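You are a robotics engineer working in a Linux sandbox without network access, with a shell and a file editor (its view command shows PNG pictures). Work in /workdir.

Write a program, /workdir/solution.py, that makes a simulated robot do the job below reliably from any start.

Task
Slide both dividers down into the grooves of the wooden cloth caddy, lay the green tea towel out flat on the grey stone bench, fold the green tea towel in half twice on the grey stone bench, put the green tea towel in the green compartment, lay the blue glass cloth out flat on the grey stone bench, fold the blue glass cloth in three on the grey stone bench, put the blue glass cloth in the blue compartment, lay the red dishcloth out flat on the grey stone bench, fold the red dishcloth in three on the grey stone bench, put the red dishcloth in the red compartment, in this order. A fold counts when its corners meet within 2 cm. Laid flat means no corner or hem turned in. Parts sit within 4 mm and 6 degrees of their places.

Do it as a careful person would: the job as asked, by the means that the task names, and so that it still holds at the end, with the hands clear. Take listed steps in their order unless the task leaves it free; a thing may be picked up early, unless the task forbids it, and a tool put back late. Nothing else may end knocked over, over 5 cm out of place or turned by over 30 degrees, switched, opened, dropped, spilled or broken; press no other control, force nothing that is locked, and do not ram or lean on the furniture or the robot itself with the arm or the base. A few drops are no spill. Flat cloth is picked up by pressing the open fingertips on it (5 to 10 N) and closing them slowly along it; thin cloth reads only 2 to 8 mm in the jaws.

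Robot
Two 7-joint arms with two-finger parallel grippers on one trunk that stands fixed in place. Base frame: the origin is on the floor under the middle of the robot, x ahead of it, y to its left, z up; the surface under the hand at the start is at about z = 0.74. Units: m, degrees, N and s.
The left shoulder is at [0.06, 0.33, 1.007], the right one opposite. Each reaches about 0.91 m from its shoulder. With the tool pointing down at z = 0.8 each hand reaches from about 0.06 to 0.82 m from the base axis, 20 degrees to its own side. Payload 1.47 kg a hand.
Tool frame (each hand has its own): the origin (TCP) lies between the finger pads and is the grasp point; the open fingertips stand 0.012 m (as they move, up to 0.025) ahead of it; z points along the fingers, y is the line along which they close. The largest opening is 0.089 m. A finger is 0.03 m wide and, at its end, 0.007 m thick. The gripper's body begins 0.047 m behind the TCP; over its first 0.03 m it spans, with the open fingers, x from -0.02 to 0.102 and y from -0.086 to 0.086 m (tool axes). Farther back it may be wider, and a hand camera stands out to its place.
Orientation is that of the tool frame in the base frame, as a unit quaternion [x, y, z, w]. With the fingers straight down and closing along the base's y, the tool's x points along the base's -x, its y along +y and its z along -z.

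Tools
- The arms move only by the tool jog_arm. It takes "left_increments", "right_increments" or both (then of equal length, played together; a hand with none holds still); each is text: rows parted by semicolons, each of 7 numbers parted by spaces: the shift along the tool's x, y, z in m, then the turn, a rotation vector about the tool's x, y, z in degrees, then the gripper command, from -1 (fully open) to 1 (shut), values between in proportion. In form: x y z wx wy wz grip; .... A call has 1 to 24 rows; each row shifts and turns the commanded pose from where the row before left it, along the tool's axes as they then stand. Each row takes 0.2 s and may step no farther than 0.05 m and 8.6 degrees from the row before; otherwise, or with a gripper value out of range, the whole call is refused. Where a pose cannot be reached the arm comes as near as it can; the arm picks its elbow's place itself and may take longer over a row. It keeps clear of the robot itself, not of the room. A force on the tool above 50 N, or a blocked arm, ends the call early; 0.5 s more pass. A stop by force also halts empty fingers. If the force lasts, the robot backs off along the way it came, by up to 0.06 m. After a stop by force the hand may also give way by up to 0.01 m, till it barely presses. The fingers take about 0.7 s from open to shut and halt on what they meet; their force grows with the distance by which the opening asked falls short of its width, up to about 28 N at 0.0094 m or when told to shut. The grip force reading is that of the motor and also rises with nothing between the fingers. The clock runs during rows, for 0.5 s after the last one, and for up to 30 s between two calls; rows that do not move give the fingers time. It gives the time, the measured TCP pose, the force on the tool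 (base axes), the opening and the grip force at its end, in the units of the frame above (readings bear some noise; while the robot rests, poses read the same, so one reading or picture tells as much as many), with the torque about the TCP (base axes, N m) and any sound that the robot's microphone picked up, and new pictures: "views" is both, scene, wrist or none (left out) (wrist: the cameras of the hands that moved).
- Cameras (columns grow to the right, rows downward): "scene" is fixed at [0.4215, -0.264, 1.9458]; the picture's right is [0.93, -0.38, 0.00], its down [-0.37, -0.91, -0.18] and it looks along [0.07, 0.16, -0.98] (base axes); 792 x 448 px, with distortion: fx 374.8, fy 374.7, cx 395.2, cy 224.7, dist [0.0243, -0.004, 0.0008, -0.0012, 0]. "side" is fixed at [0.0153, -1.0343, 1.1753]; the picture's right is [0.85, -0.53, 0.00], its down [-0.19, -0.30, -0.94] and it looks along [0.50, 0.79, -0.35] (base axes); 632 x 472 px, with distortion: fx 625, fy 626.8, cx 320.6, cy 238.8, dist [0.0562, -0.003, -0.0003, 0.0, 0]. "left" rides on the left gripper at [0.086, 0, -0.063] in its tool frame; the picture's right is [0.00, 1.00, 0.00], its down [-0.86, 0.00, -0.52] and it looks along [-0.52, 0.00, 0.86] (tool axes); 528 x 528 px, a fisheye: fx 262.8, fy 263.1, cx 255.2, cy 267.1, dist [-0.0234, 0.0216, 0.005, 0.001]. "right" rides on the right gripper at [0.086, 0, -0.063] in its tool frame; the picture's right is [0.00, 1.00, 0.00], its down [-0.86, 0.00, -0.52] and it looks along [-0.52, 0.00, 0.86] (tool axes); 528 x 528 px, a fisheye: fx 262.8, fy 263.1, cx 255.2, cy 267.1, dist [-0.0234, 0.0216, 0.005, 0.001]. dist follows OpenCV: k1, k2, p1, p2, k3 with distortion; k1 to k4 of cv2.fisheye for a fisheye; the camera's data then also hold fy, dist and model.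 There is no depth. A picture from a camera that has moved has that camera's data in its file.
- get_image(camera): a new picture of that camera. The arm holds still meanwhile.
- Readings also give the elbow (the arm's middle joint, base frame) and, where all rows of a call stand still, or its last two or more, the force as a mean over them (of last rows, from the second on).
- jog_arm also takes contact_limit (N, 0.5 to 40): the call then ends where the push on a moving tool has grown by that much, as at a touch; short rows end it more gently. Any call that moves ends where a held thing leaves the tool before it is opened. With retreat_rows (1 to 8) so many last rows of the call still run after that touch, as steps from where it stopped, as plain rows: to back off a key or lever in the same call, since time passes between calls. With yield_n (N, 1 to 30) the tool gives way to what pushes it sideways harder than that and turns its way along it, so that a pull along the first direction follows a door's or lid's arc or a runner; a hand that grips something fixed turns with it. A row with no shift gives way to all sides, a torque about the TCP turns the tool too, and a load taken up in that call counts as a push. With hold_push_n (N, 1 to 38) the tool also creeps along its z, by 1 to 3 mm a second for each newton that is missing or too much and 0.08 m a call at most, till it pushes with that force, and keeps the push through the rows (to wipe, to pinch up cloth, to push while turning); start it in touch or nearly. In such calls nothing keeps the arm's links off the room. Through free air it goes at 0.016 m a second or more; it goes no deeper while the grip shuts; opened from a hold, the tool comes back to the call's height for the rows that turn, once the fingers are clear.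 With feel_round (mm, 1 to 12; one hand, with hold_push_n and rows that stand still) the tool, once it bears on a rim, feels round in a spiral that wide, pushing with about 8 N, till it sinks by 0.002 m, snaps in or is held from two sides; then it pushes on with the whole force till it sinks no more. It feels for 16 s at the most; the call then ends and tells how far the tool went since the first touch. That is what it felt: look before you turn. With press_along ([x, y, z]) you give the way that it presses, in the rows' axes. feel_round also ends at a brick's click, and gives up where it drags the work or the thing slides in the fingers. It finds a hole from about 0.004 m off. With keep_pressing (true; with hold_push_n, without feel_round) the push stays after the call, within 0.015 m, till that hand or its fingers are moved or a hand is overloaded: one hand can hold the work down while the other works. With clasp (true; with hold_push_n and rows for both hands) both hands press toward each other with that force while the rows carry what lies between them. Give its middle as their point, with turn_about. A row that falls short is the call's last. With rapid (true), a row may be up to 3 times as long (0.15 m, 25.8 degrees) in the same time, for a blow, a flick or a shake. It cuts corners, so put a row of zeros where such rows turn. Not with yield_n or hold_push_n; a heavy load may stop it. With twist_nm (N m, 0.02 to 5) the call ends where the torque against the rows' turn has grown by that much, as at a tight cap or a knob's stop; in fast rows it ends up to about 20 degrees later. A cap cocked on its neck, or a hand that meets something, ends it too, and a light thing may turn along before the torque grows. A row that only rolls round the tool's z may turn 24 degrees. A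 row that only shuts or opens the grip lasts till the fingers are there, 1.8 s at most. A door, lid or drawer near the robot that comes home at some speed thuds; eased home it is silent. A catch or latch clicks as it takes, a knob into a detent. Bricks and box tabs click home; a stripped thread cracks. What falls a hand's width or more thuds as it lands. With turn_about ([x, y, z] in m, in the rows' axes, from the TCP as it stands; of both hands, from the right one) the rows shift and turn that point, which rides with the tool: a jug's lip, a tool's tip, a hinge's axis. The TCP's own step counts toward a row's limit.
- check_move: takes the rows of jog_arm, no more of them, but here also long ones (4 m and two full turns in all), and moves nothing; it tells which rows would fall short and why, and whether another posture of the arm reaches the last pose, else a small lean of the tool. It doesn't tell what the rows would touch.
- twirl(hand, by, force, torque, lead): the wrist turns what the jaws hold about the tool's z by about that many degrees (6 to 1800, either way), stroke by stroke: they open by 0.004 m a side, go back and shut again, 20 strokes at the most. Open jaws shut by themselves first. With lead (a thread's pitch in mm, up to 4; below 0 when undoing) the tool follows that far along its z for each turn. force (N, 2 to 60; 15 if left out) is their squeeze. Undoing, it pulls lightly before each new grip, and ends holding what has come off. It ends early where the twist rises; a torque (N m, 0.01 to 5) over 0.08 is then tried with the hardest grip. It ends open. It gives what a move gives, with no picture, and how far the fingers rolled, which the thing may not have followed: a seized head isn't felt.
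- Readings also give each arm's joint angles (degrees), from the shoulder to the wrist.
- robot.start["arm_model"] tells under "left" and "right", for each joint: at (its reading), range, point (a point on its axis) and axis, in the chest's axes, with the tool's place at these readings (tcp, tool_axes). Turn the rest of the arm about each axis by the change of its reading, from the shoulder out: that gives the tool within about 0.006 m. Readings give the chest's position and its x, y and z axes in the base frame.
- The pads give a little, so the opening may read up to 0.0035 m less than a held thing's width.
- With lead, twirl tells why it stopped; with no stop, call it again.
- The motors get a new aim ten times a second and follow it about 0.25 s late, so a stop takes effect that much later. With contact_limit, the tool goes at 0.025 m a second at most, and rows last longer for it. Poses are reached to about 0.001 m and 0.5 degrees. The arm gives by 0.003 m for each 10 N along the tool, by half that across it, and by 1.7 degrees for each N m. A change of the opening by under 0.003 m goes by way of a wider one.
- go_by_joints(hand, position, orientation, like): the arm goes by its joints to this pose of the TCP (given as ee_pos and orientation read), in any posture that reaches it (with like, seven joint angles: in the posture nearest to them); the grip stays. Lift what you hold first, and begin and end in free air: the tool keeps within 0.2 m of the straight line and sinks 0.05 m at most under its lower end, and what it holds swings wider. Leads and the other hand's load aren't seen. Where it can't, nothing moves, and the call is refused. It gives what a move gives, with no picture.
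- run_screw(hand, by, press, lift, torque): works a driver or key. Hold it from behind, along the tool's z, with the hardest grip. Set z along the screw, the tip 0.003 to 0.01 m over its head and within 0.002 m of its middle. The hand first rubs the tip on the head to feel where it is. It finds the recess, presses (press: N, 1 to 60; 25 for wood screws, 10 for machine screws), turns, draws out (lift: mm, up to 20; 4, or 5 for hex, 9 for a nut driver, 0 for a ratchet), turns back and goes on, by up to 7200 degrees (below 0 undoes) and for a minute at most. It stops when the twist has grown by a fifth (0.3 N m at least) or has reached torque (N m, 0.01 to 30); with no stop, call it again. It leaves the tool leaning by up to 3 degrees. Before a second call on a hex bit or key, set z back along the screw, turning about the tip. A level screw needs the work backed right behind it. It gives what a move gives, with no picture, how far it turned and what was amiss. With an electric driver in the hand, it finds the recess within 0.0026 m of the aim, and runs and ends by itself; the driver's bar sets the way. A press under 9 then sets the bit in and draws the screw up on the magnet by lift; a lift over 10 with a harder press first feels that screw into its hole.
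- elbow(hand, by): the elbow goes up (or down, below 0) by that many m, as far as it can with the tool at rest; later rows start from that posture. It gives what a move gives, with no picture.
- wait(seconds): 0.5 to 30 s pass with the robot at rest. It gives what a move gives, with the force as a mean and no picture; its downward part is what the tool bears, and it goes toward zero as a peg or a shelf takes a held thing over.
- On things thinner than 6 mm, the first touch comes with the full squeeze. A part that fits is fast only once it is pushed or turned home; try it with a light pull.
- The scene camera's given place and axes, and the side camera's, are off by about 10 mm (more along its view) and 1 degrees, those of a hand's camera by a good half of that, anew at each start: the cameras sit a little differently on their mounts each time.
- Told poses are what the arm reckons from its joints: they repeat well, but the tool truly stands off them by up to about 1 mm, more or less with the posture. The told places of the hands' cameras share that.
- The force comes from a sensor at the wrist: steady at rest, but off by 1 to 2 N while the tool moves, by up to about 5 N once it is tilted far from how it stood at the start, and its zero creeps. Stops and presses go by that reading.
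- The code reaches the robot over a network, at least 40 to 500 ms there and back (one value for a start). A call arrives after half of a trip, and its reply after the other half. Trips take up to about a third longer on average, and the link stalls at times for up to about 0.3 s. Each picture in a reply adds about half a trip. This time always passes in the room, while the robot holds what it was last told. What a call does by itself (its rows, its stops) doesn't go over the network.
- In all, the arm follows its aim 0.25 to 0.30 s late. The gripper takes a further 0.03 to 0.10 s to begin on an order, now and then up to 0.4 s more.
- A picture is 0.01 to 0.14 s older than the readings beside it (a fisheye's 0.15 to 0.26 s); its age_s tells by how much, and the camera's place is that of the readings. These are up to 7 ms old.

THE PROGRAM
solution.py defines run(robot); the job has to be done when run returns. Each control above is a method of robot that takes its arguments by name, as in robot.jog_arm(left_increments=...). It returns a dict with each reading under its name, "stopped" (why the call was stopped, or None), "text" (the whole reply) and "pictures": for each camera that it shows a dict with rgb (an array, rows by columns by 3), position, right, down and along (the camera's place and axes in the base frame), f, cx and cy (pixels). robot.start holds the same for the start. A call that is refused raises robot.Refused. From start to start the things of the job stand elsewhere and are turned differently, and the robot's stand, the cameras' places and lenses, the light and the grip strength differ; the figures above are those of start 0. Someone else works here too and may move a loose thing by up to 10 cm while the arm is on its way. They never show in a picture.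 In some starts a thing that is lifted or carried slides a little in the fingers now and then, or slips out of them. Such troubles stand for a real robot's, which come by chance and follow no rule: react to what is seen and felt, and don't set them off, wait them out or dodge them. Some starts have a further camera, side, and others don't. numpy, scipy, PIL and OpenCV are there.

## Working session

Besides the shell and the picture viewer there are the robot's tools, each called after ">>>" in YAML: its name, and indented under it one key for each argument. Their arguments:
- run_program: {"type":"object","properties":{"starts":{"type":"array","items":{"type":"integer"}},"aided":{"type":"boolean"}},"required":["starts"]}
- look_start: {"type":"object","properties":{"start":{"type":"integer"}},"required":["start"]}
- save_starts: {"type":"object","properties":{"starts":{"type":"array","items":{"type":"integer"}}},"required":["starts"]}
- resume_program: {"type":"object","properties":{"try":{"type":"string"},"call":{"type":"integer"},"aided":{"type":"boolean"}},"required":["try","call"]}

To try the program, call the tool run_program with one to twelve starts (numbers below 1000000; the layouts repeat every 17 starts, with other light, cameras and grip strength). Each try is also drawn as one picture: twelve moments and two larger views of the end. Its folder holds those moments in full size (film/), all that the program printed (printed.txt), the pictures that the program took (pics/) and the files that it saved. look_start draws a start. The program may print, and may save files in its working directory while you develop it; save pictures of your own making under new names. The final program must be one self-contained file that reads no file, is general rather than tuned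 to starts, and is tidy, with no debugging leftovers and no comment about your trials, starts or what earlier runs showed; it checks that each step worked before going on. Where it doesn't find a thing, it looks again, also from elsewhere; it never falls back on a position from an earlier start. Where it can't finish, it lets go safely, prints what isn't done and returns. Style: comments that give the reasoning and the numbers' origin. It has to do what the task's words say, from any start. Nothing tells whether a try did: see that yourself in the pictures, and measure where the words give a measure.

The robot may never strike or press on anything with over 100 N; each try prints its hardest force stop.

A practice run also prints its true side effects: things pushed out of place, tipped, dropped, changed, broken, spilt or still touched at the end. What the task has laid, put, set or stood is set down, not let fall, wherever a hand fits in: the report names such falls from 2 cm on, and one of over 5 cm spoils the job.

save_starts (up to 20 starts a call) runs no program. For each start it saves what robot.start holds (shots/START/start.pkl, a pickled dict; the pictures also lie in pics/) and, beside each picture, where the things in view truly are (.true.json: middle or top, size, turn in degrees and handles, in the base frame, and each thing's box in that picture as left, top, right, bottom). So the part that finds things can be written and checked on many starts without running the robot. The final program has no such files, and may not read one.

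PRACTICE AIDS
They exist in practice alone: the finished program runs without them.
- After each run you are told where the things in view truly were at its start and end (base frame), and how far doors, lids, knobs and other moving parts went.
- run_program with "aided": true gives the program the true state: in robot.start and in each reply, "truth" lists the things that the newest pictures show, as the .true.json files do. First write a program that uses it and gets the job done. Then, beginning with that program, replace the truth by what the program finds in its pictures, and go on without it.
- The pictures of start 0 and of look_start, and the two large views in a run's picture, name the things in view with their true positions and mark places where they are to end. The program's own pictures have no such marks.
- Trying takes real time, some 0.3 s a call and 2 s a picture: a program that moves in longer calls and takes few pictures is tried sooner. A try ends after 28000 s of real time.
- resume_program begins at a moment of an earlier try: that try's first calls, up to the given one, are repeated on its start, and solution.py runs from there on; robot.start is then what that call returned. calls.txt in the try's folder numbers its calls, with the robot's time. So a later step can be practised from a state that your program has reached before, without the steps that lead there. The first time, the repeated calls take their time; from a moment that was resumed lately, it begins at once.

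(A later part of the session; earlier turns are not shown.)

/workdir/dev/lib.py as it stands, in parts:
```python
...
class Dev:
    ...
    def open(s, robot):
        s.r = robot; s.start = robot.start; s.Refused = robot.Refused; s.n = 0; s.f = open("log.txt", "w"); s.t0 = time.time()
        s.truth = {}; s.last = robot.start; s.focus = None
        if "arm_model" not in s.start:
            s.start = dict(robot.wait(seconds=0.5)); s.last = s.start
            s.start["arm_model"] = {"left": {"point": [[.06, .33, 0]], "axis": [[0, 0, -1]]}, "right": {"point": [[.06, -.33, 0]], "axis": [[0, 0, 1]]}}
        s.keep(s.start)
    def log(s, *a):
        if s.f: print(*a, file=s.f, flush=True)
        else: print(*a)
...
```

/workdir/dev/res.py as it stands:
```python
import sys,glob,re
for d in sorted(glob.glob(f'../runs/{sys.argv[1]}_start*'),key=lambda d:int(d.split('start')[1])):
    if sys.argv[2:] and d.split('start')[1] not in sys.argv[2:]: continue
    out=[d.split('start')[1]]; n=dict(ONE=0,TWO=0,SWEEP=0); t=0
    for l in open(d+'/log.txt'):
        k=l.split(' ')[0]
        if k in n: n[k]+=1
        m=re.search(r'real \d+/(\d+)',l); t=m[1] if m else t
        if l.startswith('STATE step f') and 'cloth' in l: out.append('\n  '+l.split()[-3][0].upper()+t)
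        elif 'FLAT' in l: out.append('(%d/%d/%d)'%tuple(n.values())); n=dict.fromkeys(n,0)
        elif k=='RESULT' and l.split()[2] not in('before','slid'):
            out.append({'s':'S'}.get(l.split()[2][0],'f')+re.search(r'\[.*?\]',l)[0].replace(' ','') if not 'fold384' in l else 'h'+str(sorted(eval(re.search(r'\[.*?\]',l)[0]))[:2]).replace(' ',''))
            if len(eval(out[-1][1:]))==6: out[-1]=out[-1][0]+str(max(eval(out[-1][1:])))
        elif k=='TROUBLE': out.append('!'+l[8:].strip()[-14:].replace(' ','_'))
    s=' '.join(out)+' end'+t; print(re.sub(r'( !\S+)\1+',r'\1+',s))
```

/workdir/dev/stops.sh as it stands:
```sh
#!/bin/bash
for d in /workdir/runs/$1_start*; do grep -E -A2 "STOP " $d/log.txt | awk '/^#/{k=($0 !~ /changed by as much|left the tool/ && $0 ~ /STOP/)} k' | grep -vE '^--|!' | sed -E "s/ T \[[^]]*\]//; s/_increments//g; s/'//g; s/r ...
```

>>> run_program:
  starts: [105,106,107,108,109,110,111,112,114,115,118,119]
  aided: true

```text
start 105: the program ran to its end; ended at 1908 s after 835 calls; force stops 0; side effects: none; picture: runs/039_start105/film.png
truly, at the start (base frame, m): wooden cloth caddy middle [0.539, -0.272, 0.765], turned -99.0 degrees; caddy divider middle [0.508, -0.55, 0.766], turned -5.0 degrees; caddy divider middle [0.504, -0.594, 0.766], turned -5.0 degrees; green tea towel middle [0.714, 0.261, 0.763], its own corners [[0.647, 0.316, 0.741], [0.677, 0.18, 0.741], [0.743, 0.218, 0.752], [0.753, 0.372, 0.742]], 21% lying open; grey stone bench top [0.512, -0.4, 0.74], turned -90.0 degrees; green compartment top [0.657, -0.291, 0.745], turned -99.0 degrees; blue glass cloth middle [0.283, 0.278, 0.757], its own corners [[0.347, 0.325, 0.741], [0.383, 0.277, 0.756], [0.248, 0.159, 0.743],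 [0.284, 0.267, 0.766]], 32% lying open; blue compartment top [0.511, -0.267, 0.745], turned -99.0 degrees; red dishcloth middle [0.467, 0.277, 0.757], its own corners [[0.469, 0.296, 0.741], [0.544, 0.195, 0.749], [0.459, 0.266, 0.788], [0.427, 0.405, 0.741]], 39% lying open; red compartment top [0.394, -0.248, 0.745], turned -99.0 degrees; pink tray middle [0.506, -0.572, 0.749], turned -95.0 degrees
truly, at the end (base frame, m): wooden cloth caddy middle [0.547, -0.282, 0.765], turned -98.0 degrees; caddy divider middle [0.577, -0.285, 0.767], turned 82.0 degrees; caddy divider middle [0.46, -0.269, 0.767], turned 82.0 degrees; green tea towel middle [0.656, -0.306, 0.751], its own corners [[0.741, -0.213, 0.75], [0.736, -0.216, 0.751], [0.705, -0.224, 0.747], [0.717, -0.217, 0.746]], 28% lying open; grey stone bench top [0.512, -0.4, 0.74], turned -90.0 degrees; green compartment top [0.664, -0.3, 0.745], turned -98.0 degrees; blue glass cloth middle [0.52, -0.276, 0.748], its own corners [[0.511, -0.151, 0.758], [0.574, -0.16, 0.747], [0.528, -0.404, 0.747], [0.469, -0.391, 0.752]], 39% lying open; blue compartment top [0.519, -0.278, 0.745], turned -98.0 degrees; red dishcloth middle [0.406, -0.265, 0.748], its own corners [[0.331, -0.375, 0.749], [0.385, -0.137, 0.746], [0.464, -0.15, 0.747], [0.425, -0.388, 0.747]], 39% lying open; red compartment top [0.401, -0.261, 0.745], turned -98.0 degrees; pink tray middle [0.506, -0.575, 0.749], turned -95.0 degrees
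Done.

start 106: the program ran to its end; ended at 1694 s after 681 calls; force stops 0; side effects: none; picture: runs/039_start106/film.png
truly, at the start (base frame, m): wooden cloth caddy middle [0.514, -0.204, 0.765], turned -96.0 degrees; caddy divider middle [0.446, -0.486, 0.766], turned -17.0 degrees; caddy divider middle [0.433, -0.528, 0.766], turned -17.0 degrees; green tea towel middle [0.715, 0.341, 0.763], its own corners [[0.653, 0.382, 0.741], [0.676, 0.249, 0.741], [0.752, 0.361, 0.803], [0.71, 0.458, 0.742]], 23% lying open; grey stone bench top [0.512, -0.35, 0.74], turned -90.0 degrees; green compartment top [0.632, -0.216, 0.745], turned -96.0 degrees; blue glass cloth middle [0.307, 0.288, 0.757], its own corners [[0.38, 0.331, 0.741], [0.399, 0.271, 0.756], [0.244, 0.196, 0.741], [0.3, 0.298, 0.792]], 30% lying open; blue compartment top [0.486, -0.201, 0.745], turned -96.0 degrees; red dishcloth middle [0.468, 0.406, 0.755], its own corners [[0.479, 0.438, 0.741], [0.536, 0.312, 0.747], [0.414, 0.352, 0.753], [0.451, 0.536, 0.741]], 37% lying open; red compartment top [0.367, -0.189, 0.745], turned -96.0 degrees
truly, at the end (base frame, m): wooden cloth caddy middle [0.515, -0.214, 0.765], turned -95.0 degrees; caddy divider middle [0.546, -0.217, 0.767], turned -95.0 degrees; caddy divider middle [0.427, -0.207, 0.767], turned -95.0 degrees; green tea towel middle [0.627, -0.224, 0.75], its own corners [[0.676, -0.111, 0.747], [0.692, -0.127, 0.746], [0.695, -0.139, 0.746], [0.702, -0.155, 0.746]], 26% lying open; grey stone bench top [0.512, -0.35, 0.74], turned -90.0 degrees; green compartment top [0.633, -0.223, 0.745], turned -95.0 degrees; blue glass cloth middle [0.484, -0.212, 0.748], its own corners [[0.45, -0.337, 0.746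], [0.454, -0.088, 0.746], [0.516, -0.093, 0.766], [0.512, -0.336, 0.751]], 39% lying open; blue compartment top [0.486, -0.211, 0.745], turned -95.0 degrees; red dishcloth middle [0.369, -0.203, 0.752], its own corners [[0.432, -0.092, 0.768], [0.346, -0.075, 0.746], [0.304, -0.312, 0.773], [0.389, -0.319, 0.76]], 40% lying open; red compartment top [0.368, -0.202, 0.745], turned -95.0 degrees; pink tray middle [0.439, -0.508, 0.749], turned -107.0 degrees
Done.

start 107: the program ran to its end; ended at 1710 s after 764 calls; force stops 0; side effects: none; picture: runs/039_start107/film.png
truly, at the start (base frame, m): wooden cloth caddy middle [0.522, -0.198, 0.765], turned 106.0 degrees; caddy divider middle [0.533, -0.502, 0.766], turned -19.0 degrees; caddy divider middle [0.519, -0.544, 0.766], turned -19.0 degrees; green tea towel middle [0.721, 0.4, 0.76], its own corners [[0.648, 0.442, 0.741], [0.69, 0.303, 0.741], [0.733, 0.48, 0.76], [0.727, 0.558, 0.741]], 27% lying open; grey stone bench top [0.512, -0.35, 0.74], turned -90.0 degrees; green compartment top [0.408, -0.231, 0.745], turned 106.0 degrees; blue glass cloth middle [0.279, 0.34, 0.755], its own corners [[0.365, 0.368, 0.746], [0.378, 0.306, 0.757], [0.219, 0.259, 0.706], [0.281, 0.346, 0.792]], 31% lying open; blue compartment top [0.55, -0.19, 0.745], turned 106.0 degrees; red dishcloth middle [0.471, 0.318, 0.757], its own corners [[0.473, 0.344, 0.741], [0.531, 0.257, 0.756], [0.381, 0.288, 0.741], [0.437, 0.415, 0.741]], 32% lying open; red compartment top [0.664, -0.157, 0.745], turned 106.0 degrees
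truly, at the end (base frame, m): wooden cloth caddy middle [0.523, -0.199, 0.765], turned 106.0 degrees; caddy divider middle [0.493, -0.208, 0.767], turned -74.0 degrees; caddy divider middle [0.607, -0.174, 0.767], turned -74.0 degrees; green tea towel middle [0.409, -0.232, 0.749], its own corners [[0.315, -0.159, 0.753], [0.316, -0.158, 0.751], [0.332, -0.153, 0.748], [0.335, -0.161, 0.746]], 27% lying open; grey stone bench top [0.512, -0.35, 0.74], turned -90.0 degrees; green compartment top [0.408, -0.232, 0.745], turned 106.0 degrees; blue glass cloth middle [0.548, -0.193, 0.748], its own corners [[0.556, -0.057, 0.756], [0.627, -0.292, 0.746], [0.54, -0.324, 0.749], [0.478, -0.086, 0.747]], 39% lying open; blue compartment top [0.55, -0.191, 0.745], turned 106.0 degrees; red dishcloth middle [0.673, -0.155, 0.749], its own corners [[0.611, -0.047, 0.763], [0.669, -0.031, 0.746], [0.736, -0.269, 0.746], [0.661, -0.268, 0.753]], 38% lying open; red compartment top [0.664, -0.158, 0.745], turned 106.0 degrees
Done.

start 108: the program ran to its end; ended at 3467 s after 1376 calls; force stops 0; side effects: none; picture: runs/039_start108/film.png
truly, at the start (base frame, m): wooden cloth caddy middle [0.544, -0.365, 0.765], turned -95.0 degrees; caddy divider middle [0.508, -0.602, 0.766], turned -5.0 degrees; caddy divider middle [0.504, -0.646, 0.766], turned -5.0 degrees; green tea towel middle [0.768, 0.199, 0.765], its own corners [[0.683, 0.252, 0.741], [0.722, 0.14, 0.741], [0.815, 0.123, 0.823], [0.811, 0.316, 0.747]], 22% lying open; grey stone bench top [0.562, -0.45, 0.74], turned -90.0 degrees; green compartment top [0.662, -0.375, 0.745], turned -95.0 degrees; blue glass cloth middle [0.326, 0.271, 0.748], its own corners [[0.412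, 0.311, 0.753], [0.428, 0.25, 0.761], [0.278, 0.172, 0.741], [0.223, 0.301, 0.682]], 37% lying open; blue compartment top [0.515, -0.363, 0.745], turned -95.0 degrees; red dishcloth middle [0.533, 0.182, 0.757], its own corners [[0.525, 0.192, 0.741], [0.592, 0.088, 0.744], [0.539, 0.206, 0.777], [0.531, 0.306, 0.741]], 35% lying open; red compartment top [0.396, -0.353, 0.745], turned -95.0 degrees
truly, at the end (base frame, m): wooden cloth caddy middle [0.539, -0.368, 0.765], turned -94.0 degrees; caddy divider middle [0.571, -0.371, 0.767], turned -94.0 degrees; caddy divider middle [0.452, -0.361, 0.767], turned -95.0 degrees; green tea towel middle [0.664, -0.38, 0.749], its own corners [[0.604, -0.282, 0.747], [0.611, -0.285, 0.746], [0.6, -0.285, 0.76], [0.603, -0.281, 0.76]], 26% lying open; grey stone bench top [0.562, -0.45, 0.74], turned -90.0 degrees; green compartment top [0.658, -0.377, 0.745], turned -94.0 degrees; blue glass cloth middle [0.508, -0.359, 0.749], its own corners [[0.525, -0.483, 0.758], [0.518, -0.24, 0.753], [0.493, -0.229, 0.746], [0.468, -0.476, 0.746]], 41% lying open; blue compartment top [0.511, -0.366, 0.745], turned -94.0 degrees; red dishcloth middle [0.602, 0.042, 0.744], its own corners [[0.481, -0.072, 0.746], [0.52, 0.114, 0.772], [0.702, 0.134, 0.777], [0.715, -0.072, 0.753]], 81% lying open; red compartment top [0.392, -0.357, 0.745], turned -94.0 degrees; pink tray middle [0.506, -0.625, 0.749], turned -95.0 degrees
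Not done: folding and stowing the red cloth ().

start 109: the program ran to its end; ended at 1723 s after 783 calls; force stops 0; side effects: none; picture: runs/039_start109/film.png
truly, at the start (base frame, m): wooden cloth caddy middle [0.525, -0.223, 0.765], turned 73.0 degrees; caddy divider middle [0.42, -0.539, 0.766], turned -5.0 degrees; caddy divider middle [0.416, -0.583, 0.766], turned -5.0 degrees; green tea towel middle [0.716, 0.271, 0.763], its own corners [[0.631, 0.304, 0.741], [0.667, 0.175, 0.745], [0.755, 0.291, 0.757], [0.718, 0.426, 0.742]], 26% lying open; grey stone bench top [0.512, -0.4, 0.74], turned -90.0 degrees; green compartment top [0.411, -0.189, 0.745], turned 73.0 degrees; blue glass cloth middle [0.299, 0.246, 0.764], its own corners [[0.349, 0.293, 0.741], [0.395, 0.249, 0.742], [0.252, 0.137, 0.746], [0.318, 0.241, 0.77]], 30% lying open; blue compartment top [0.552, -0.232, 0.745], turned 73.0 degrees; red dishcloth middle [0.479, 0.288, 0.757], its own corners [[0.489, 0.296, 0.741], [0.453, 0.258, 0.741], [0.463, 0.356, 0.755], [0.538, 0.328, 0.741]], 21% lying open; red compartment top [0.666, -0.267, 0.745], turned 73.0 degrees
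truly, at the end (base frame, m): wooden cloth caddy middle [0.526, -0.224, 0.765], turned 73.0 degrees; caddy divider middle [0.496, -0.215, 0.767], turned 73.0 degrees; caddy divider middle [0.61, -0.248, 0.767], turned 73.0 degrees; green tea towel middle [0.411, -0.19, 0.75], its own corners [[0.488, -0.11, 0.758], [0.497, -0.119, 0.762], [0.498, -0.111, 0.747], [0.494, -0.118, 0.746]], 27% lying open; grey stone bench top [0.512, -0.4, 0.74], turned -90.0 degrees; green compartment top [0.412, -0.189, 0.745], turned 73.0 degrees; blue glass cloth middle [0.549, -0.232, 0.748], its own corners [[0.55, -0.102, 0.753], [0.633, -0.136, 0.746], [0.551, -0.366, 0.753], [0.474, -0.328, 0.755]], 40% lying open; blue compartment top [0.553, -0.232, 0.745], turned 73.0 degrees; red dishcloth middle [0.665, -0.269, 0.75], its own corners [[0.665, -0.139, 0.766], [0.595, -0.369, 0.757], [0.651, -0.4, 0.746], [0.75, -0.183, 0.763]], 38% lying open; red compartment top [0.667, -0.266, 0.745], turned 73.0 degrees
Done.

start 110: the program ran to its end; ended at 3001 s after 1202 calls; force stops 0; side effects: none; picture: runs/039_start110/film.png
truly, at the start (base frame, m): wooden cloth caddy middle [0.544, -0.26, 0.765], turned -95.0 degrees; caddy divider middle [0.535, -0.541, 0.766], turned 0.0 degrees; caddy divider middle [0.535, -0.585, 0.766], turned 0.0 degrees; green tea towel middle [0.726, 0.265, 0.762], its own corners [[0.664, 0.303, 0.741], [0.693, 0.19, 0.741], [0.723, 0.202, 0.774], [0.781, 0.394, 0.741]], 23% lying open; grey stone bench top [0.512, -0.4, 0.74], turned -90.0 degrees; green compartment top [0.663, -0.269, 0.745], turned -95.0 degrees; blue glass cloth middle [0.248, 0.3, 0.718], its own corners [[0.358, 0.332, 0.741], [0.313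, 0.187, 0.741], [0.177, 0.248, 0.609], [0.205, 0.31, 0.693]], 44% lying open; blue compartment top [0.516, -0.258, 0.745], turned -95.0 degrees; red dishcloth middle [0.5, 0.317, 0.758], its own corners [[0.555, 0.347, 0.741], [0.544, 0.228, 0.764], [0.45, 0.257, 0.741], [0.449, 0.41, 0.742]], 33% lying open; red compartment top [0.397, -0.248, 0.745], turned -95.0 degrees; pink tray middle [0.535, -0.563, 0.749], turned -90.0 degrees
truly, at the end (base frame, m): wooden cloth caddy middle [0.552, -0.278, 0.765], turned -92.0 degrees; caddy divider middle [0.584, -0.279, 0.767], turned 88.0 degrees; caddy divider middle [0.465, -0.274, 0.767], turned 88.0 degrees; green tea towel middle [0.673, -0.287, 0.75], its own corners [[0.737, -0.195, 0.747], [0.758, -0.225, 0.754], [0.737, -0.189, 0.752], [0.739, -0.188, 0.746]], 28% lying open; grey stone bench top [0.512, -0.4, 0.74], turned -90.0 degrees; green compartment top [0.671, -0.283, 0.745], turned -92.0 degrees; blue glass cloth middle [0.518, -0.274, 0.748], its own corners [[0.492, -0.149, 0.751], [0.547, -0.15, 0.746], [0.549, -0.397, 0.748], [0.485, -0.388, 0.758]], 38% lying open; blue compartment top [0.524, -0.277, 0.745], turned -92.0 degrees; red dishcloth middle [0.401, -0.281, 0.75], its own corners [[0.344, -0.408, 0.755], [0.359, -0.168, 0.76], [0.438, -0.153, 0.755], [0.443, -0.394, 0.755]], 40% lying open; red compartment top [0.405, -0.272, 0.745], turned -92.0 degrees; pink tray middle [0.535, -0.564, 0.749], turned -90.0 degrees
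Done.

start 111: the program ran to its end; ended at 2310 s after 931 calls; force stops 0; side effects: none; picture: runs/039_start111/film.png
truly, at the start (base frame, m): wooden cloth caddy middle [0.573, -0.252, 0.765], turned 100.0 degrees; caddy divider middle [0.514, -0.501, 0.766], turned 1.0 degrees; caddy divider middle [0.514, -0.545, 0.766], turned 1.0 degrees; green tea towel middle [0.69, 0.319, 0.76], its own corners [[0.761, 0.329, 0.741], [0.648, 0.342, 0.741], [0.67, 0.244, 0.755], [0.745, 0.229, 0.743]], 17% lying open; grey stone bench top [0.562, -0.35, 0.74], turned -90.0 degrees; green compartment top [0.455, -0.272, 0.745], turned 100.0 degrees; blue glass cloth middle [0.343, 0.323, 0.756], its own corners [[0.402, 0.389, 0.744], [0.439, 0.344, 0.759], [0.309, 0.227, 0.741], [0.333, 0.343, 0.781]], 32% lying open; blue compartment top [0.601, -0.247, 0.745], turned 100.0 degrees; red dishcloth middle [0.529, 0.338, 0.757], its own corners [[0.539, 0.346, 0.741], [0.503, 0.308, 0.741], [0.513, 0.406, 0.755], [0.588, 0.378, 0.741]], 21% lying open; red compartment top [0.718, -0.227, 0.745], turned 100.0 degrees
truly, at the end (base frame, m): wooden cloth caddy middle [0.573, -0.252, 0.765], turned 100.0 degrees; caddy divider middle [0.543, -0.256, 0.767], turned -80.0 degrees; caddy divider middle [0.66, -0.237, 0.767], turned -80.0 degrees; green tea towel middle [0.455, -0.277, 0.75], its own corners [[0.501, -0.159, 0.751], [0.51, -0.167, 0.746], [0.493, -0.175, 0.746], [0.502, -0.194, 0.747]], 28% lying open; grey stone bench top [0.562, -0.35, 0.74], turned -90.0 degrees; green compartment top [0.456, -0.272, 0.745], turned 100.0 degrees; blue glass cloth middle [0.606, -0.247, 0.748], its own corners [[0.623, -0.123, 0.76],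 [0.564, -0.128, 0.746], [0.587, -0.373, 0.747], [0.652, -0.361, 0.761]], 39% lying open; blue compartment top [0.601, -0.247, 0.745], turned 100.0 degrees; red dishcloth middle [0.727, -0.226, 0.749], its own corners [[0.746, -0.104, 0.775], [0.679, -0.106, 0.746], [0.697, -0.352, 0.746], [0.792, -0.338, 0.749]], 38% lying open; red compartment top [0.718, -0.227, 0.745], turned 100.0 degrees; pink tray middle [0.514, -0.523, 0.749], turned -89.0 degrees
Done.

start 112: the program ran to its end; ended at 2888 s after 1093 calls; force stops 0; side effects: none; picture: runs/039_start112/film.png
truly, at the start (base frame, m): wooden cloth caddy middle [0.528, -0.267, 0.765], turned -91.0 degrees; caddy divider middle [0.478, -0.5, 0.766], turned 8.0 degrees; caddy divider middle [0.484, -0.543, 0.766], turned 8.0 degrees; green tea towel middle [0.708, 0.344, 0.765], its own corners [[0.629, 0.327, 0.753], [0.699, 0.239, 0.741], [0.798, 0.291, 0.764], [0.687, 0.476, 0.741]], 25% lying open; grey stone bench top [0.512, -0.35, 0.74], turned -90.0 degrees; green compartment top [0.647, -0.268, 0.745], turned -91.0 degrees; blue glass cloth middle [0.308, 0.288, 0.759], its own corners [[0.363, 0.333, 0.741], [0.393, 0.284, 0.762], [0.251, 0.199, 0.741], [0.341, 0.277, 0.762]], 26% lying open; blue compartment top [0.5, -0.266, 0.745], turned -91.0 degrees; red dishcloth middle [0.476, 0.328, 0.757], its own corners [[0.466, 0.343, 0.741], [0.529, 0.261, 0.753], [0.413, 0.277, 0.741], [0.43, 0.446, 0.742]], 33% lying open; red compartment top [0.381, -0.265, 0.745], turned -91.0 degrees
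truly, at the end (base frame, m): wooden cloth caddy middle [0.528, -0.264, 0.765], turned -91.0 degrees; caddy divider middle [0.559, -0.264, 0.767], turned 89.0 degrees; caddy divider middle [0.439, -0.262, 0.767], turned 89.0 degrees; green tea towel middle [0.647, -0.266, 0.749], its own corners [[0.711, -0.177, 0.746], [0.709, -0.176, 0.747], [0.715, -0.166, 0.758], [0.69, -0.187, 0.771]], 28% lying open; grey stone bench top [0.512, -0.35, 0.74], turned -90.0 degrees; green compartment top [0.647, -0.265, 0.745], turned -91.0 degrees; blue glass cloth middle [0.495, -0.268, 0.749], its own corners [[0.46, -0.394, 0.748], [0.532, -0.384, 0.754], [0.518, -0.145, 0.771], [0.465, -0.146, 0.746]], 36% lying open; blue compartment top [0.499, -0.263, 0.745], turned -91.0 degrees; red dishcloth middle [0.377, -0.26, 0.75], its own corners [[0.43, -0.145, 0.752], [0.381, -0.145, 0.75], [0.338, -0.374, 0.76], [0.405, -0.392, 0.752]], 36% lying open; red compartment top [0.38, -0.262, 0.745], turned -91.0 degrees; pink tray middle [0.481, -0.519, 0.749], turned -82.0 degrees
Done.

start 114: the program ran to its end; ended at 2453 s after 941 calls; force stops 0; side effects: none; picture: runs/039_start114/film.png
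truly, at the start (base frame, m): wooden cloth caddy middle [0.474, -0.321, 0.765], turned -97.0 degrees; caddy divider middle [0.457, -0.551, 0.766], turned 3.0 degrees; caddy divider middle [0.46, -0.595, 0.766], turned 3.0 degrees; green tea towel middle [0.721, 0.303, 0.762], its own corners [[0.644, 0.341, 0.741], [0.691, 0.212, 0.741], [0.763, 0.341, 0.804], [0.754, 0.438, 0.742]], 24% lying open; grey stone bench top [0.512, -0.4, 0.74], turned -90.0 degrees; green compartment top [0.592, -0.336, 0.745], turned -97.0 degrees; blue glass cloth middle [0.295, 0.266, 0.755], its own corners [[0.373, 0.281, 0.741], [0.387, 0.24, 0.749], [0.223, 0.206, 0.697], [0.328, 0.233, 0.757]], 28% lying open; blue compartment top [0.446, -0.317, 0.745], turned -97.0 degrees; red dishcloth middle [0.476, 0.263, 0.761], its own corners [[0.506, 0.3, 0.741], [0.521, 0.171, 0.757], [0.5, 0.252, 0.796], [0.45, 0.361, 0.741]], 27% lying open; red compartment top [0.328, -0.302, 0.745], turned -97.0 degrees
truly, at the end (base frame, m): wooden cloth caddy middle [0.476, -0.321, 0.765], turned -97.0 degrees; caddy divider middle [0.507, -0.325, 0.767], turned 83.0 degrees; caddy divider middle [0.389, -0.309, 0.767], turned 83.0 degrees; green tea towel middle [0.593, -0.341, 0.75], its own corners [[0.56, -0.226, 0.746], [0.542, -0.235, 0.747], [0.562, -0.235, 0.746], [0.53, -0.255, 0.746]], 28% lying open; grey stone bench top [0.512, -0.4, 0.74], turned -90.0 degrees; green compartment top [0.594, -0.336, 0.745], turned -97.0 degrees; blue glass cloth middle [0.447, -0.316, 0.748], its own corners [[0.489, -0.194, 0.746], [0.433, -0.195, 0.761], [0.403, -0.434, 0.757], [0.468, -0.441, 0.746]], 39% lying open; blue compartment top [0.447, -0.317, 0.745], turned -97.0 degrees;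 red dishcloth middle [0.323, -0.306, 0.749], its own corners [[0.279, -0.425, 0.746], [0.31, -0.182, 0.746], [0.366, -0.19, 0.764], [0.355, -0.424, 0.746]], 36% lying open; red compartment top [0.329, -0.302, 0.745], turned -97.0 degrees; pink tray middle [0.458, -0.571, 0.749], turned -87.0 degrees
Done.

start 115: the program ran to its end; ended at 3745 s after 1523 calls; force stops 0; side effects: none; picture: runs/039_start115/film.png
truly, at the start (base frame, m): wooden cloth caddy middle [0.588, -0.175, 0.765], turned -94.0 degrees; caddy divider middle [0.512, -0.485, 0.766], turned -4.0 degrees; caddy divider middle [0.509, -0.529, 0.766], turned -4.0 degrees; green tea towel middle [0.828, 0.322, 0.764], its own corners [[0.732, 0.35, 0.751], [0.791, 0.249, 0.741], [0.854, 0.267, 0.748], [0.86, 0.455, 0.741]], 22% lying open; grey stone bench top [0.612, -0.35, 0.74], turned -90.0 degrees; green compartment top [0.707, -0.184, 0.745], turned -94.0 degrees; blue glass cloth middle [0.405, 0.293, 0.759], its own corners [[0.485, 0.313, 0.741], [0.485, 0.259, 0.761], [0.315, 0.223, 0.741], [0.444, 0.26, 0.767]], 27% lying open; blue compartment top [0.56, -0.173, 0.745], turned -94.0 degrees; red dishcloth middle [0.575, 0.32, 0.754], its own corners [[0.592, 0.349, 0.741], [0.635, 0.254, 0.741], [0.452, 0.327, 0.749], [0.577, 0.446, 0.741]], 41% lying open; red compartment top [0.441, -0.164, 0.745], turned -94.0 degrees; pink tray middle [0.511, -0.507, 0.749], turned -94.0 degrees
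truly, at the end (base frame, m): wooden cloth caddy middle [0.589, -0.175, 0.765], turned -94.0 degrees; caddy divider middle [0.62, -0.177, 0.767], turned 86.0 degrees; caddy divider middle [0.502, -0.169, 0.767], turned -94.0 degrees; green tea towel middle [0.703, -0.194, 0.75], its own corners [[0.78, -0.092, 0.75], [0.748, -0.119, 0.749], [0.76, -0.101, 0.746], [0.794, -0.13, 0.746]], 29% lying open; grey stone bench top [0.612, -0.35, 0.74], turned -90.0 degrees; green compartment top [0.708, -0.184, 0.745], turned -94.0 degrees; blue glass cloth middle [0.49, 0.191, 0.75], its own corners [[0.575, 0.045, 0.741], [0.515, 0.241, 0.743], [0.424, 0.31, 0.741], [0.529, 0.211, 0.758]], 47% lying open; blue compartment top [0.561, -0.173, 0.745], turned -94.0 degrees; red dishcloth middle [0.612, -0.093, 0.779], its own corners [[0.699, -0.228, 0.75], [0.545, -0.137, 0.746], [0.553, 0.047, 0.741], [0.637, -0.122, 0.785]], 33% lying open; red compartment top [0.442, -0.165, 0.745], turned -94.0 degrees; pink tray middle [0.51, -0.508, 0.749], turned -94.0 degrees
Not done: folding and stowing the blue cloth, folding and stowing the red cloth ().

start 118: the program ran to its end; ended at 2484 s after 1042 calls; force stops 0; side effects: none; picture: runs/039_start118/film.png
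truly, at the start (base frame, m): wooden cloth caddy middle [0.418, -0.272, 0.765], turned -179.0 degrees; caddy divider middle [0.445, -0.553, 0.766], turned -3.0 degrees; caddy divider middle [0.442, -0.597, 0.766], turned -3.0 degrees; green tea towel middle [0.714, 0.254, 0.761], its own corners [[0.643, 0.314, 0.742], [0.655, 0.179, 0.743], [0.769, 0.198, 0.756], [0.764, 0.388, 0.743]], 24% lying open; grey stone bench top [0.512, -0.4, 0.74], turned -90.0 degrees; green compartment top [0.42, -0.391, 0.745], turned -179.0 degrees; blue glass cloth middle [0.275, 0.226, 0.758], its own corners [[0.343, 0.28, 0.744], [0.374, 0.246, 0.759], [0.221, 0.141, 0.741], [0.297, 0.235, 0.789]], 29% lying open; blue compartment top [0.418, -0.244, 0.745], turned -179.0 degrees; red dishcloth middle [0.499, 0.241, 0.757], its own corners [[0.475, 0.244, 0.741], [0.522, 0.2, 0.741], [0.405, 0.172, 0.741], [0.457, 0.371, 0.741]], 38% lying open; red compartment top [0.416, -0.125, 0.745], turned -179.0 degrees
truly, at the end (base frame, m): wooden cloth caddy middle [0.423, -0.286, 0.765], turned -178.0 degrees; caddy divider middle [0.424, -0.318, 0.767], turned 2.0 degrees; caddy divider middle [0.421, -0.198, 0.767], turned 2.0 degrees; green tea towel middle [0.413, -0.402, 0.75], its own corners [[0.513, -0.332, 0.751], [0.48, -0.329, 0.754], [0.509, -0.349, 0.746], [0.504, -0.345, 0.747]], 27% lying open; grey stone bench top [0.512, -0.4, 0.74], turned -90.0 degrees; green compartment top [0.426, -0.405, 0.745], turned -178.0 degrees; blue glass cloth middle [0.418, -0.259, 0.75], its own corners [[0.306, -0.3, 0.761], [0.539, -0.282, 0.749], [0.538, -0.231, 0.746], [0.292, -0.236, 0.746]], 36% lying open; blue compartment top [0.422, -0.258, 0.745], turned -178.0 degrees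; red dishcloth middle [0.418, -0.15, 0.751], its own corners [[0.303, -0.156, 0.746], [0.522, -0.102, 0.746], [0.548, -0.156, 0.752], [0.34, -0.196, 0.766]], 36% lying open; red compartment top [0.419, -0.139, 0.745], turned -178.0 degrees
Done.

start 119: the program ran to its end; ended at 1848 s after 858 calls; force stops 0; side effects: none; picture: runs/039_start119/film.png
truly, at the start (base frame, m): wooden cloth caddy middle [0.546, -0.203, 0.765], turned -163.0 degrees; caddy divider middle [0.486, -0.534, 0.766], turned -7.0 degrees; caddy divider middle [0.48, -0.578, 0.766], turned -7.0 degrees; green tea towel middle [0.763, 0.301, 0.764], its own corners [[0.704, 0.357, 0.743], [0.692, 0.221, 0.741], [0.823, 0.194, 0.78], [0.837, 0.417, 0.741]], 24% lying open; grey stone bench top [0.562, -0.4, 0.74], turned -90.0 degrees; green compartment top [0.58, -0.317, 0.745], turned -163.0 degrees; blue glass cloth middle [0.341, 0.208, 0.757], its own corners [[0.416, 0.229, 0.741], [0.42, 0.175, 0.761], [0.259, 0.141, 0.732], [0.378, 0.173, 0.763]], 28% lying open; blue compartment top [0.538, -0.175, 0.745], turned -163.0 degrees; red dishcloth middle [0.529, 0.288, 0.757], its own corners [[0.539, 0.296, 0.741], [0.503, 0.258, 0.741], [0.513, 0.356, 0.755], [0.588, 0.328, 0.741]], 21% lying open; red compartment top [0.504, -0.061, 0.745], turned -163.0 degrees
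truly, at the end (base frame, m): wooden cloth caddy middle [0.546, -0.197, 0.765], turned -163.0 degrees; caddy divider middle [0.556, -0.226, 0.767], turned 17.0 degrees; caddy divider middle [0.522, -0.112, 0.767], turned 17.0 degrees; green tea towel middle [0.575, -0.307, 0.749], its own corners [[0.671, -0.351, 0.762], [0.685, -0.317, 0.753], [0.688, -0.339, 0.753], [0.686, -0.341, 0.746]], 27% lying open; grey stone bench top [0.562, -0.4, 0.74], turned -90.0 degrees; green compartment top [0.58, -0.311, 0.745], turned -163.0 degrees; blue glass cloth middle [0.543, -0.178, 0.749], its own corners [[0.431, -0.235, 0.754], [0.421, -0.183, 0.765], [0.649, -0.113, 0.752], [0.671, -0.182, 0.746]], 37% lying open; blue compartment top [0.538, -0.17, 0.745], turned -163.0 degrees; red dishcloth middle [0.502, -0.059, 0.748], its own corners [[0.373, -0.061, 0.746], [0.613, 0.002, 0.746], [0.631, -0.053, 0.751], [0.403, -0.128, 0.752]], 39% lying open; red compartment top [0.504, -0.056, 0.745], turned -163.0 degrees
Done.
```

```bash
cd /workdir/dev; python3 res.py 039; python3 fg.py 039 | cut -c1-200; ./stops.sh 039 3
```

```text
105 !of_the_fingers 
  G174 (3/4/5) h[9,18] f17 S39 
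  B1374 (1/3/2) f[70,68,7,-2] S[64,61,-2,3] 
  R1965 (3/7/1) f[73,68,14,4] !me_out_crooked (0/2/0) f[89,107,1,-4] !me_out_crooked (0/1/0) f[91,91,-1,2] S[95,80,5,2] end3201
106 
  G127 (2/3/4) h[8,17] f17 S51 
  B1137 (1/4/3) f[73,85,1,-2] S[62,62,2,-4] 
  R1955 !_for_that_move+ (1/6/7) f[93,80,-17,14] S[88,85,-1,8] end2928
107 
  G114 (3/2/4) h[6,9] f20 S21 
  B949 (1/3/0) f[89,90,4,1] S[83,92,7,7] 
  R1505 !_for_that_move+ (1/7/29) f[62,73,13,12] S[60,72,-1,19] end2798
108 
  G130 (3/3/0) h[35,73] f169 !me_out_crooked !_nothing_moved (1/10/21) h[18,32] !me_out_crooked (0/2/2) h[4,16] f20 S18 
  B3431 (1/2/4) f[46,62,21,15] S[57,25,5,10] 
  R3942 end5279
109 
  G116 !atch_the_cloth (4/9/7) h[3,20] f26 S17 
  B1806 (1/1/2) f[96,83,3,7] S[90,85,5,11] 
  R2312 (1/3/5) f[82,69,12,-5] S[95,63,11,9] end2982
110 
  G124 (3/2/1) h[4,13] f12 S42 
  B1031 !_for_that_move (1/5/18) f[66,70,3,2] S[56,64,0,9] 
  R2232 (2/15/36) f[89,87,6,14] S[99,79,16,17] end4414
111 
  G113 (4/10/28) h[11,23] f15 S35 
  B2416 (2/1/3) f[73,65,-3,1] S[59,66,-1,5] 
  R2993 (1/2/9) f[96,95,1,-7] S[67,96,-7,1] end3598
112 
  G133 !of_the_fingers (4/2/10) h[10,13] f30 S164 !ts_compartment (1/4/20) h[11,33] f32 S35 
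  B2683 !atch_the_cloth (6/5/4) f[75,72,5,9] S[72,53,9,0] 
  R3914 (1/4/1) f[90,68,6,0] S[49,69,7,-8] end4490
114 
  G125 (3/2/2) h[14,19] f21 S42 
  B1061 (2/1/1) f[90,77,4,18] !me_out_crooked (0/2/1) f[73,74,-5,7] S[56,65,7,0] 
  R1946 (2/6/20) f[103,78,8,11] !me_out_crooked !_nothing_moved (0/3/2) (0/1/0) f[67,61,-3,5] S[76,56,8,-3] end3782
115 
  G108 (3/3/8) h[8,26] f34 !e_measured_one !atch_the_cloth (7/9/30) h[28,66] f67 S47 
  B3855 !not_come_apart+ end6486
118 
  G120 (4/2/9) h[6,10] f16 S36 
  B1336 (1/4/13) f[67,61,7,8] !ot_at_the_edge (1/4/6) f[64,63,-11,4] S[64,51,-10,1] 
  R3148 (2/3/5) f[50,63,28,13] S[47,58,28,14] end3847
119 !er_its_grooves 
  G179 !e_measured_one (4/4/6) h[9,10] f32 S37 
  B1398 (1/2/3) f[77,84,-3,-5] !ot_at_the_edge (1/2/3) f[63,71,-2,-2] S[53,72,4,-4] 
  R2323 (1/2/10) f[74,71,9,12] S[73,58,10,2] end2920
105 o10+11 near[207,215]far[389,392]dy2 g2.8 | u[2,-10,-9] v[9,8,0] z12[2,5] o6+16 g7.6 | u[4,-4,-13] v[-4,20,31] z5
106 o9+12 near[210,205]far[390,378]dy14 g2.8 | u[-6,3,-10] v[10,3,6] z12[7,4] o3+20 o28+-5 g14.4 | u[-14,-26,-41] v[-17,-20,-30] z1
107 o8+14 near[209,207]far[392,389]dy-4 g2.7 | u[-2,-3,-9] v[-6,-2,4] z16[5,6] o7+15 g7.5 | u[-1,-1,7] v[1,18,19] z7
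108 o11+10 near[260,272]far[382,380]dy6 g2.7 | u[-2,-14,-1] v[6,11,-3] z10[1,3] o4+18 o23+0 g5.7 | u[-4,-3,-1] v[2,-9,-2] z14
109 o6+16 near[202,200]far[395,391]dy-6 g2.7 | u[-3,4,-3] v[24,25,19] z7[7,8] o12+10 g5.3 | u[6,-2,5] v[11,10,8] z16
110 o16+5 near[209,210]far[388,386]dy4 g2.8 | u[-2,-5,-6] v[12,9,5] z11[1,3] o7+15 g4.8 | u[1,-5,-34] v[-1,-1,-22] z10
111 o6+16 near[252,261]far[382,394]dy2 g2.8 | u[7,-6,8] v[-9,-7,-6] z9[9,6] o-2+23 o29+-4 g13.6 | u[-9,26,5] v[-7,-12,-18] z5
112 o16+5 near[201,205]far[386,394]dy-8 g3.0 | u[9,15,15] v[2,4,14] z22[1,6] o2+19 o31+-7 g11.8 | u[85,45,21] v[-130,-101,-10] z51
112 o24+-1 near[207,214]far[364,384]dy7 g2.7 | u[20,13,13] v[25,23,21] z11[4,6] o12+10 g4.9 | u[21,11,10] v[-25,-19,-21] z25
114 o8+14 near[199,210]far[384,372]dy2 g2.9 | u[-7,-11,4] v[15,-2,4] z26[8,9] o-1+23 o31+-7 g3.6 | u[12,-21,3] v[-17,10,-20] z1
115 o4+18 o24+-1 near[301,310]far[338,398]dy-12 g2.7 | u[57,46,62] v[35,33,6] z7[10,15] o-3+26 o30+-7 g7.1 | u[28,-7,19] v[-30,-46,-10] z5
118 o7+14 near[209,199]far[390,387]dy6 g2.4 | u[-3,11,2] v[7,7,-3] z12[5,4] o0+22 o25+-1 g14.1 | u[-5,5,-28] v[4,17,21] z8
119 o21+1 near[263,267]far[387,387]dy2 g2.8 | u[0,-13,-18] v[-5,-4,6] z26[7,6] o6+16 g7.3 | u[3,6,-17] v[1,23,-4] z16
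119 #182 jog_arm {left: 18, right: 18}  row 17 (left hand): the arm was blocked; the commanded pose is now the measured one
      l [0.6595, 0.4724, 0.8022] F [0.2, 0.3, 0.9] gap 0.0046 23.5 elb [0.27 0.41 1.2 ] [ -26   40   19   91  -26   53 -109]
      r [0.6551, 0.0897, 0.8033] F [-0.2, 0.0, 0.1] gap 0.0018 28.1 elb [ 0.31 -0.2   1.1 ] [ 22  62  27  56 -27  60 -89]
```

```bash
cd /workdir/dev; cat > tg.py <<'E'
import sys,glob,re,numpy as np,cv2
ims=[]
for run in sys.argv[1:]:
  for d in sorted(glob.glob(f'../runs/{run}_start*'),key=lambda d:int(d.split('start')[1])):
    L=open(d+'/log.txt').read()
    for m in re.finditer(r'RESULT (\d+) fold192x135 (\[.*?\])((?:(?!RESULT \d+ fold).)*?)RESULT (\d+) stowed (\[.*?\])',L,re.S):
        out=[]
        for t in re.findall(r'TRACK (\[.*?\]) \[.*?\] (\S+) (\[\[.*\]\])',m[3]):
            C=np.array(eval(t[2])); tip=np.array(eval(t[0])); y=np.radians(float(t[1])); R=np.array([[-np.sin(y),np.cos(y),0],[-np.cos(y),-np.sin(y),0],[0,0,1]]); P=(C-tip)@R.T
            out.append(str(np.ptp(P,axis=0).round().astype(int).tolist()).replace(' ',''))
        print(d.split('start')[1],max(eval(m[2])),*out,max(eval(m[5])),re.findall(r'SCOOP first (\S+ \S+)',m[3]),re.findall(r'SCOOP ([\d.]+ \S+)',m[3]))
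        if run==sys.argv[1]:
            a=cv2.imread(f'{d}/d{int(m[4]):04d}_g_stowed.jpg')[:,20:320]; n=[int(x) for x in re.findall(r'#(\d+) get_image',m[3])]
            s=[cv2.resize(cv2.imread(f)[40:480,40:480],(200,200)) for k in n for f in glob.glob(f'{d}/d{k:04d}_scoop[03].jpg')]
            im=np.hstack([*s[:2],a]); cv2.putText(im,d.split('start')[1],(2,16),0,.6,(0,255,255),2); ims.append(im)
while len(ims)%2: ims.append(ims[0]*0)
cv2.imwrite('/tmp/m.png',np.vstack([np.hstack(ims[i:i+2]) for i in range(0,len(ims),2)]))
E
python3 tg.py 039 036
```

```text
105 17 [13,9,5] [13,9,5] [27,21,12] [28,31,6] [16,35,6] 39 ['7.6 19.1'] ['7.6 19.1']
106 17 [13,10,9] [13,10,9] [18,18,25] [45,18,40] [42,32,0] 51 ['14.4 21.5'] ['14.4 21.5']
107 20 [8,12,14] [7,12,13] [42,6,15] [26,23,14] [9,19,7] 21 ['7.5 17.7'] ['7.5 17.7']Traceback (most recent call last):
  File "/workdir/dev/tg.py", line 11, in <module>
    print(d.split('start')[1],max(eval(m[2])),*out,max(eval(m[5])),re.findall(r'SCOOP first (\S+ \S+)',m[3]),re.findall(r'SCOOP ([\d.]+ \S+)',m[3]))
                                  ~~~~^^^^^^
  File "<string>", line 1
    [169, 39, 30, 162, 15, 168] z [8, 5, 0, 0] len [230, 136, 191, 157] excess [36, 25] wavy 27.7  C [[100, -73], [-50, 5], [89, -79], [110, -46]]
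                                ^
SyntaxError: invalid syntax
```

View /tmp/m.png

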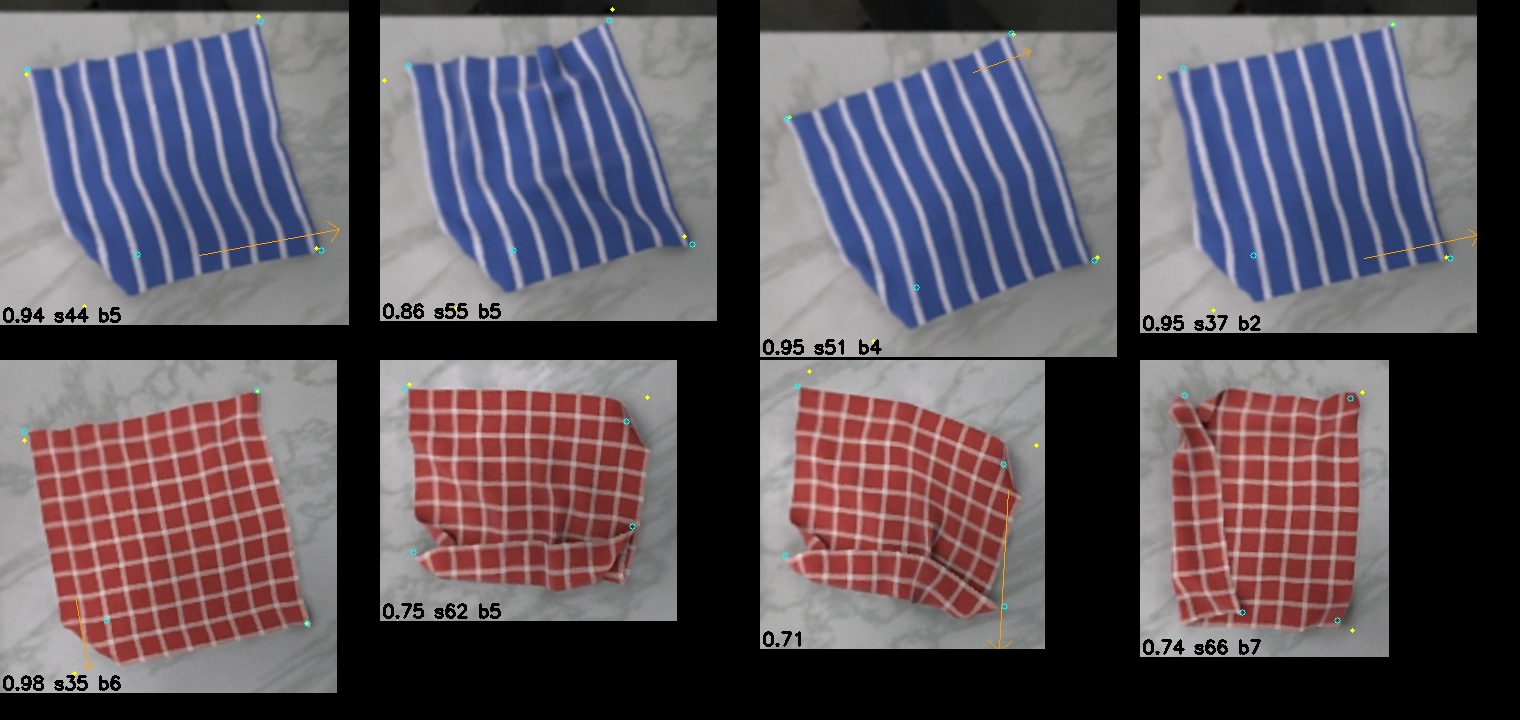

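```bash
cd /workdir/dev; sed -i 's/fold192x135 (\\\[\.\*?\\\])/fold192x135 (\\[[^\\]]*\\])/; s/stowed (\\\[\.\*?\\\])/stowed (\\[[^\\]]*\\])/' tg.py; python3 tg.py 039 036
```

```text
105 17 [13,9,5] [13,9,5] [27,21,12] [28,31,6] [16,35,6] 39 ['7.6 19.1'] ['7.6 19.1']
106 17 [13,10,9] [13,10,9] [18,18,25] [45,18,40] [42,32,0] 51 ['14.4 21.5'] ['14.4 21.5']
107 20 [8,12,14] [7,12,13] [42,6,15] [26,23,14] [9,19,7] 21 ['7.5 17.7'] ['7.5 17.7']
108 20 [16,17,14] [16,17,14] [32,14,17] [32,15,19] [4,11,14] 18 ['6.0 14.4'] ['5.7 23.1']
109 26 [7,25,5] [7,25,5] [31,14,9] [28,14,9] [8,11,16] 17 ['6.3 6.9'] ['5.3 21.1']
110 12 [7,12,5] [6,12,3] [22,25,31] [17,19,35] [36,22,10] 42 ['4.8 28.0'] ['4.8 28.0']
111 15 [15,8,8] [15,9,8] [30,10,34] [28,12,34] [35,18,6] 35 ['13.6 24.8'] ['13.6 24.8']
112 30 [18,14,18] [18,14,18] [45,106,72] [38,152,29] [87,131,42] 164 ['11.8 23.5'] ['11.8 23.5']
112 32 [20,25,14] [20,25,14] [47,20,24] [46,20,22] [21,25,25] 35 ['4.9 28.2'] ['4.9 28.2']
114 21 [22,20,10] [21,21,8] [17,19,24] [18,24,24] [33,29,1] 42 ['3.6 28.0'] ['3.6 28.0']
115 67 [62,40,6] [61,40,7] [28,48,32] [43,42,28] [36,48,5] 47 ['7.1 17.4'] ['7.1 17.4']
118 16 [14,10,14] [14,10,14] [33,12,12] [30,13,13] [33,21,8] 36 ['14.1 23.9'] ['14.1 23.9']
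119 32 [15,5,15] [18,5,17] [49,18,24] [50,26,33] [24,29,15] 37 ['7.7 14.8'] ['7.3 10.6']
94 32 [21,9,19] [21,9,19] [45,10,13] [45,12,14] [7,17,23] 28 ['7.6 14.4'] ['8.0 9.9']
95 18 [9,9,8] [9,9,8] [30,4,11] [29,4,11] [8,5,13] 16 ['10.8 24.5'] ['10.8 24.5']
96 24 [22,3,13] [22,3,13] [35,6,26] [18,13,24] [22,5,7] 23 ['8.1 11.2'] ['4.4 21.7']
97 38 [23,20,17] [27,20,18] [42,19,45] [50,21,49] [35,24,15] 39 ['4.0 28.0'] ['4.0 28.0']
99 14 [7,13,7] [7,13,7] [24,7,7] [28,7,8] [8,9,10] 12 ['8.1 15.3'] ['8.1 15.3']
100 37 [6,36,8] [6,37,8] [17,10,13] [28,3,12] [10,16,12] 19 ['8.0 18.0'] ['8.0 18.0']
102 17 [7,15,11] [6,16,11] [16,14,8] [17,16,8] [7,18,10] 22 ['5.7 25.2'] ['5.7 25.2']
103 38 [22,34,11] [22,34,14] [23,29,21] [24,29,21] [24,38,11] 39 ['3.6 27.9'] ['3.6 27.9']
104 14 [5,8,12] [4,8,11] [39,6,5] [38,7,6] [4,6,7] 10 ['6.1 16.9'] ['6.1 16.9']
```

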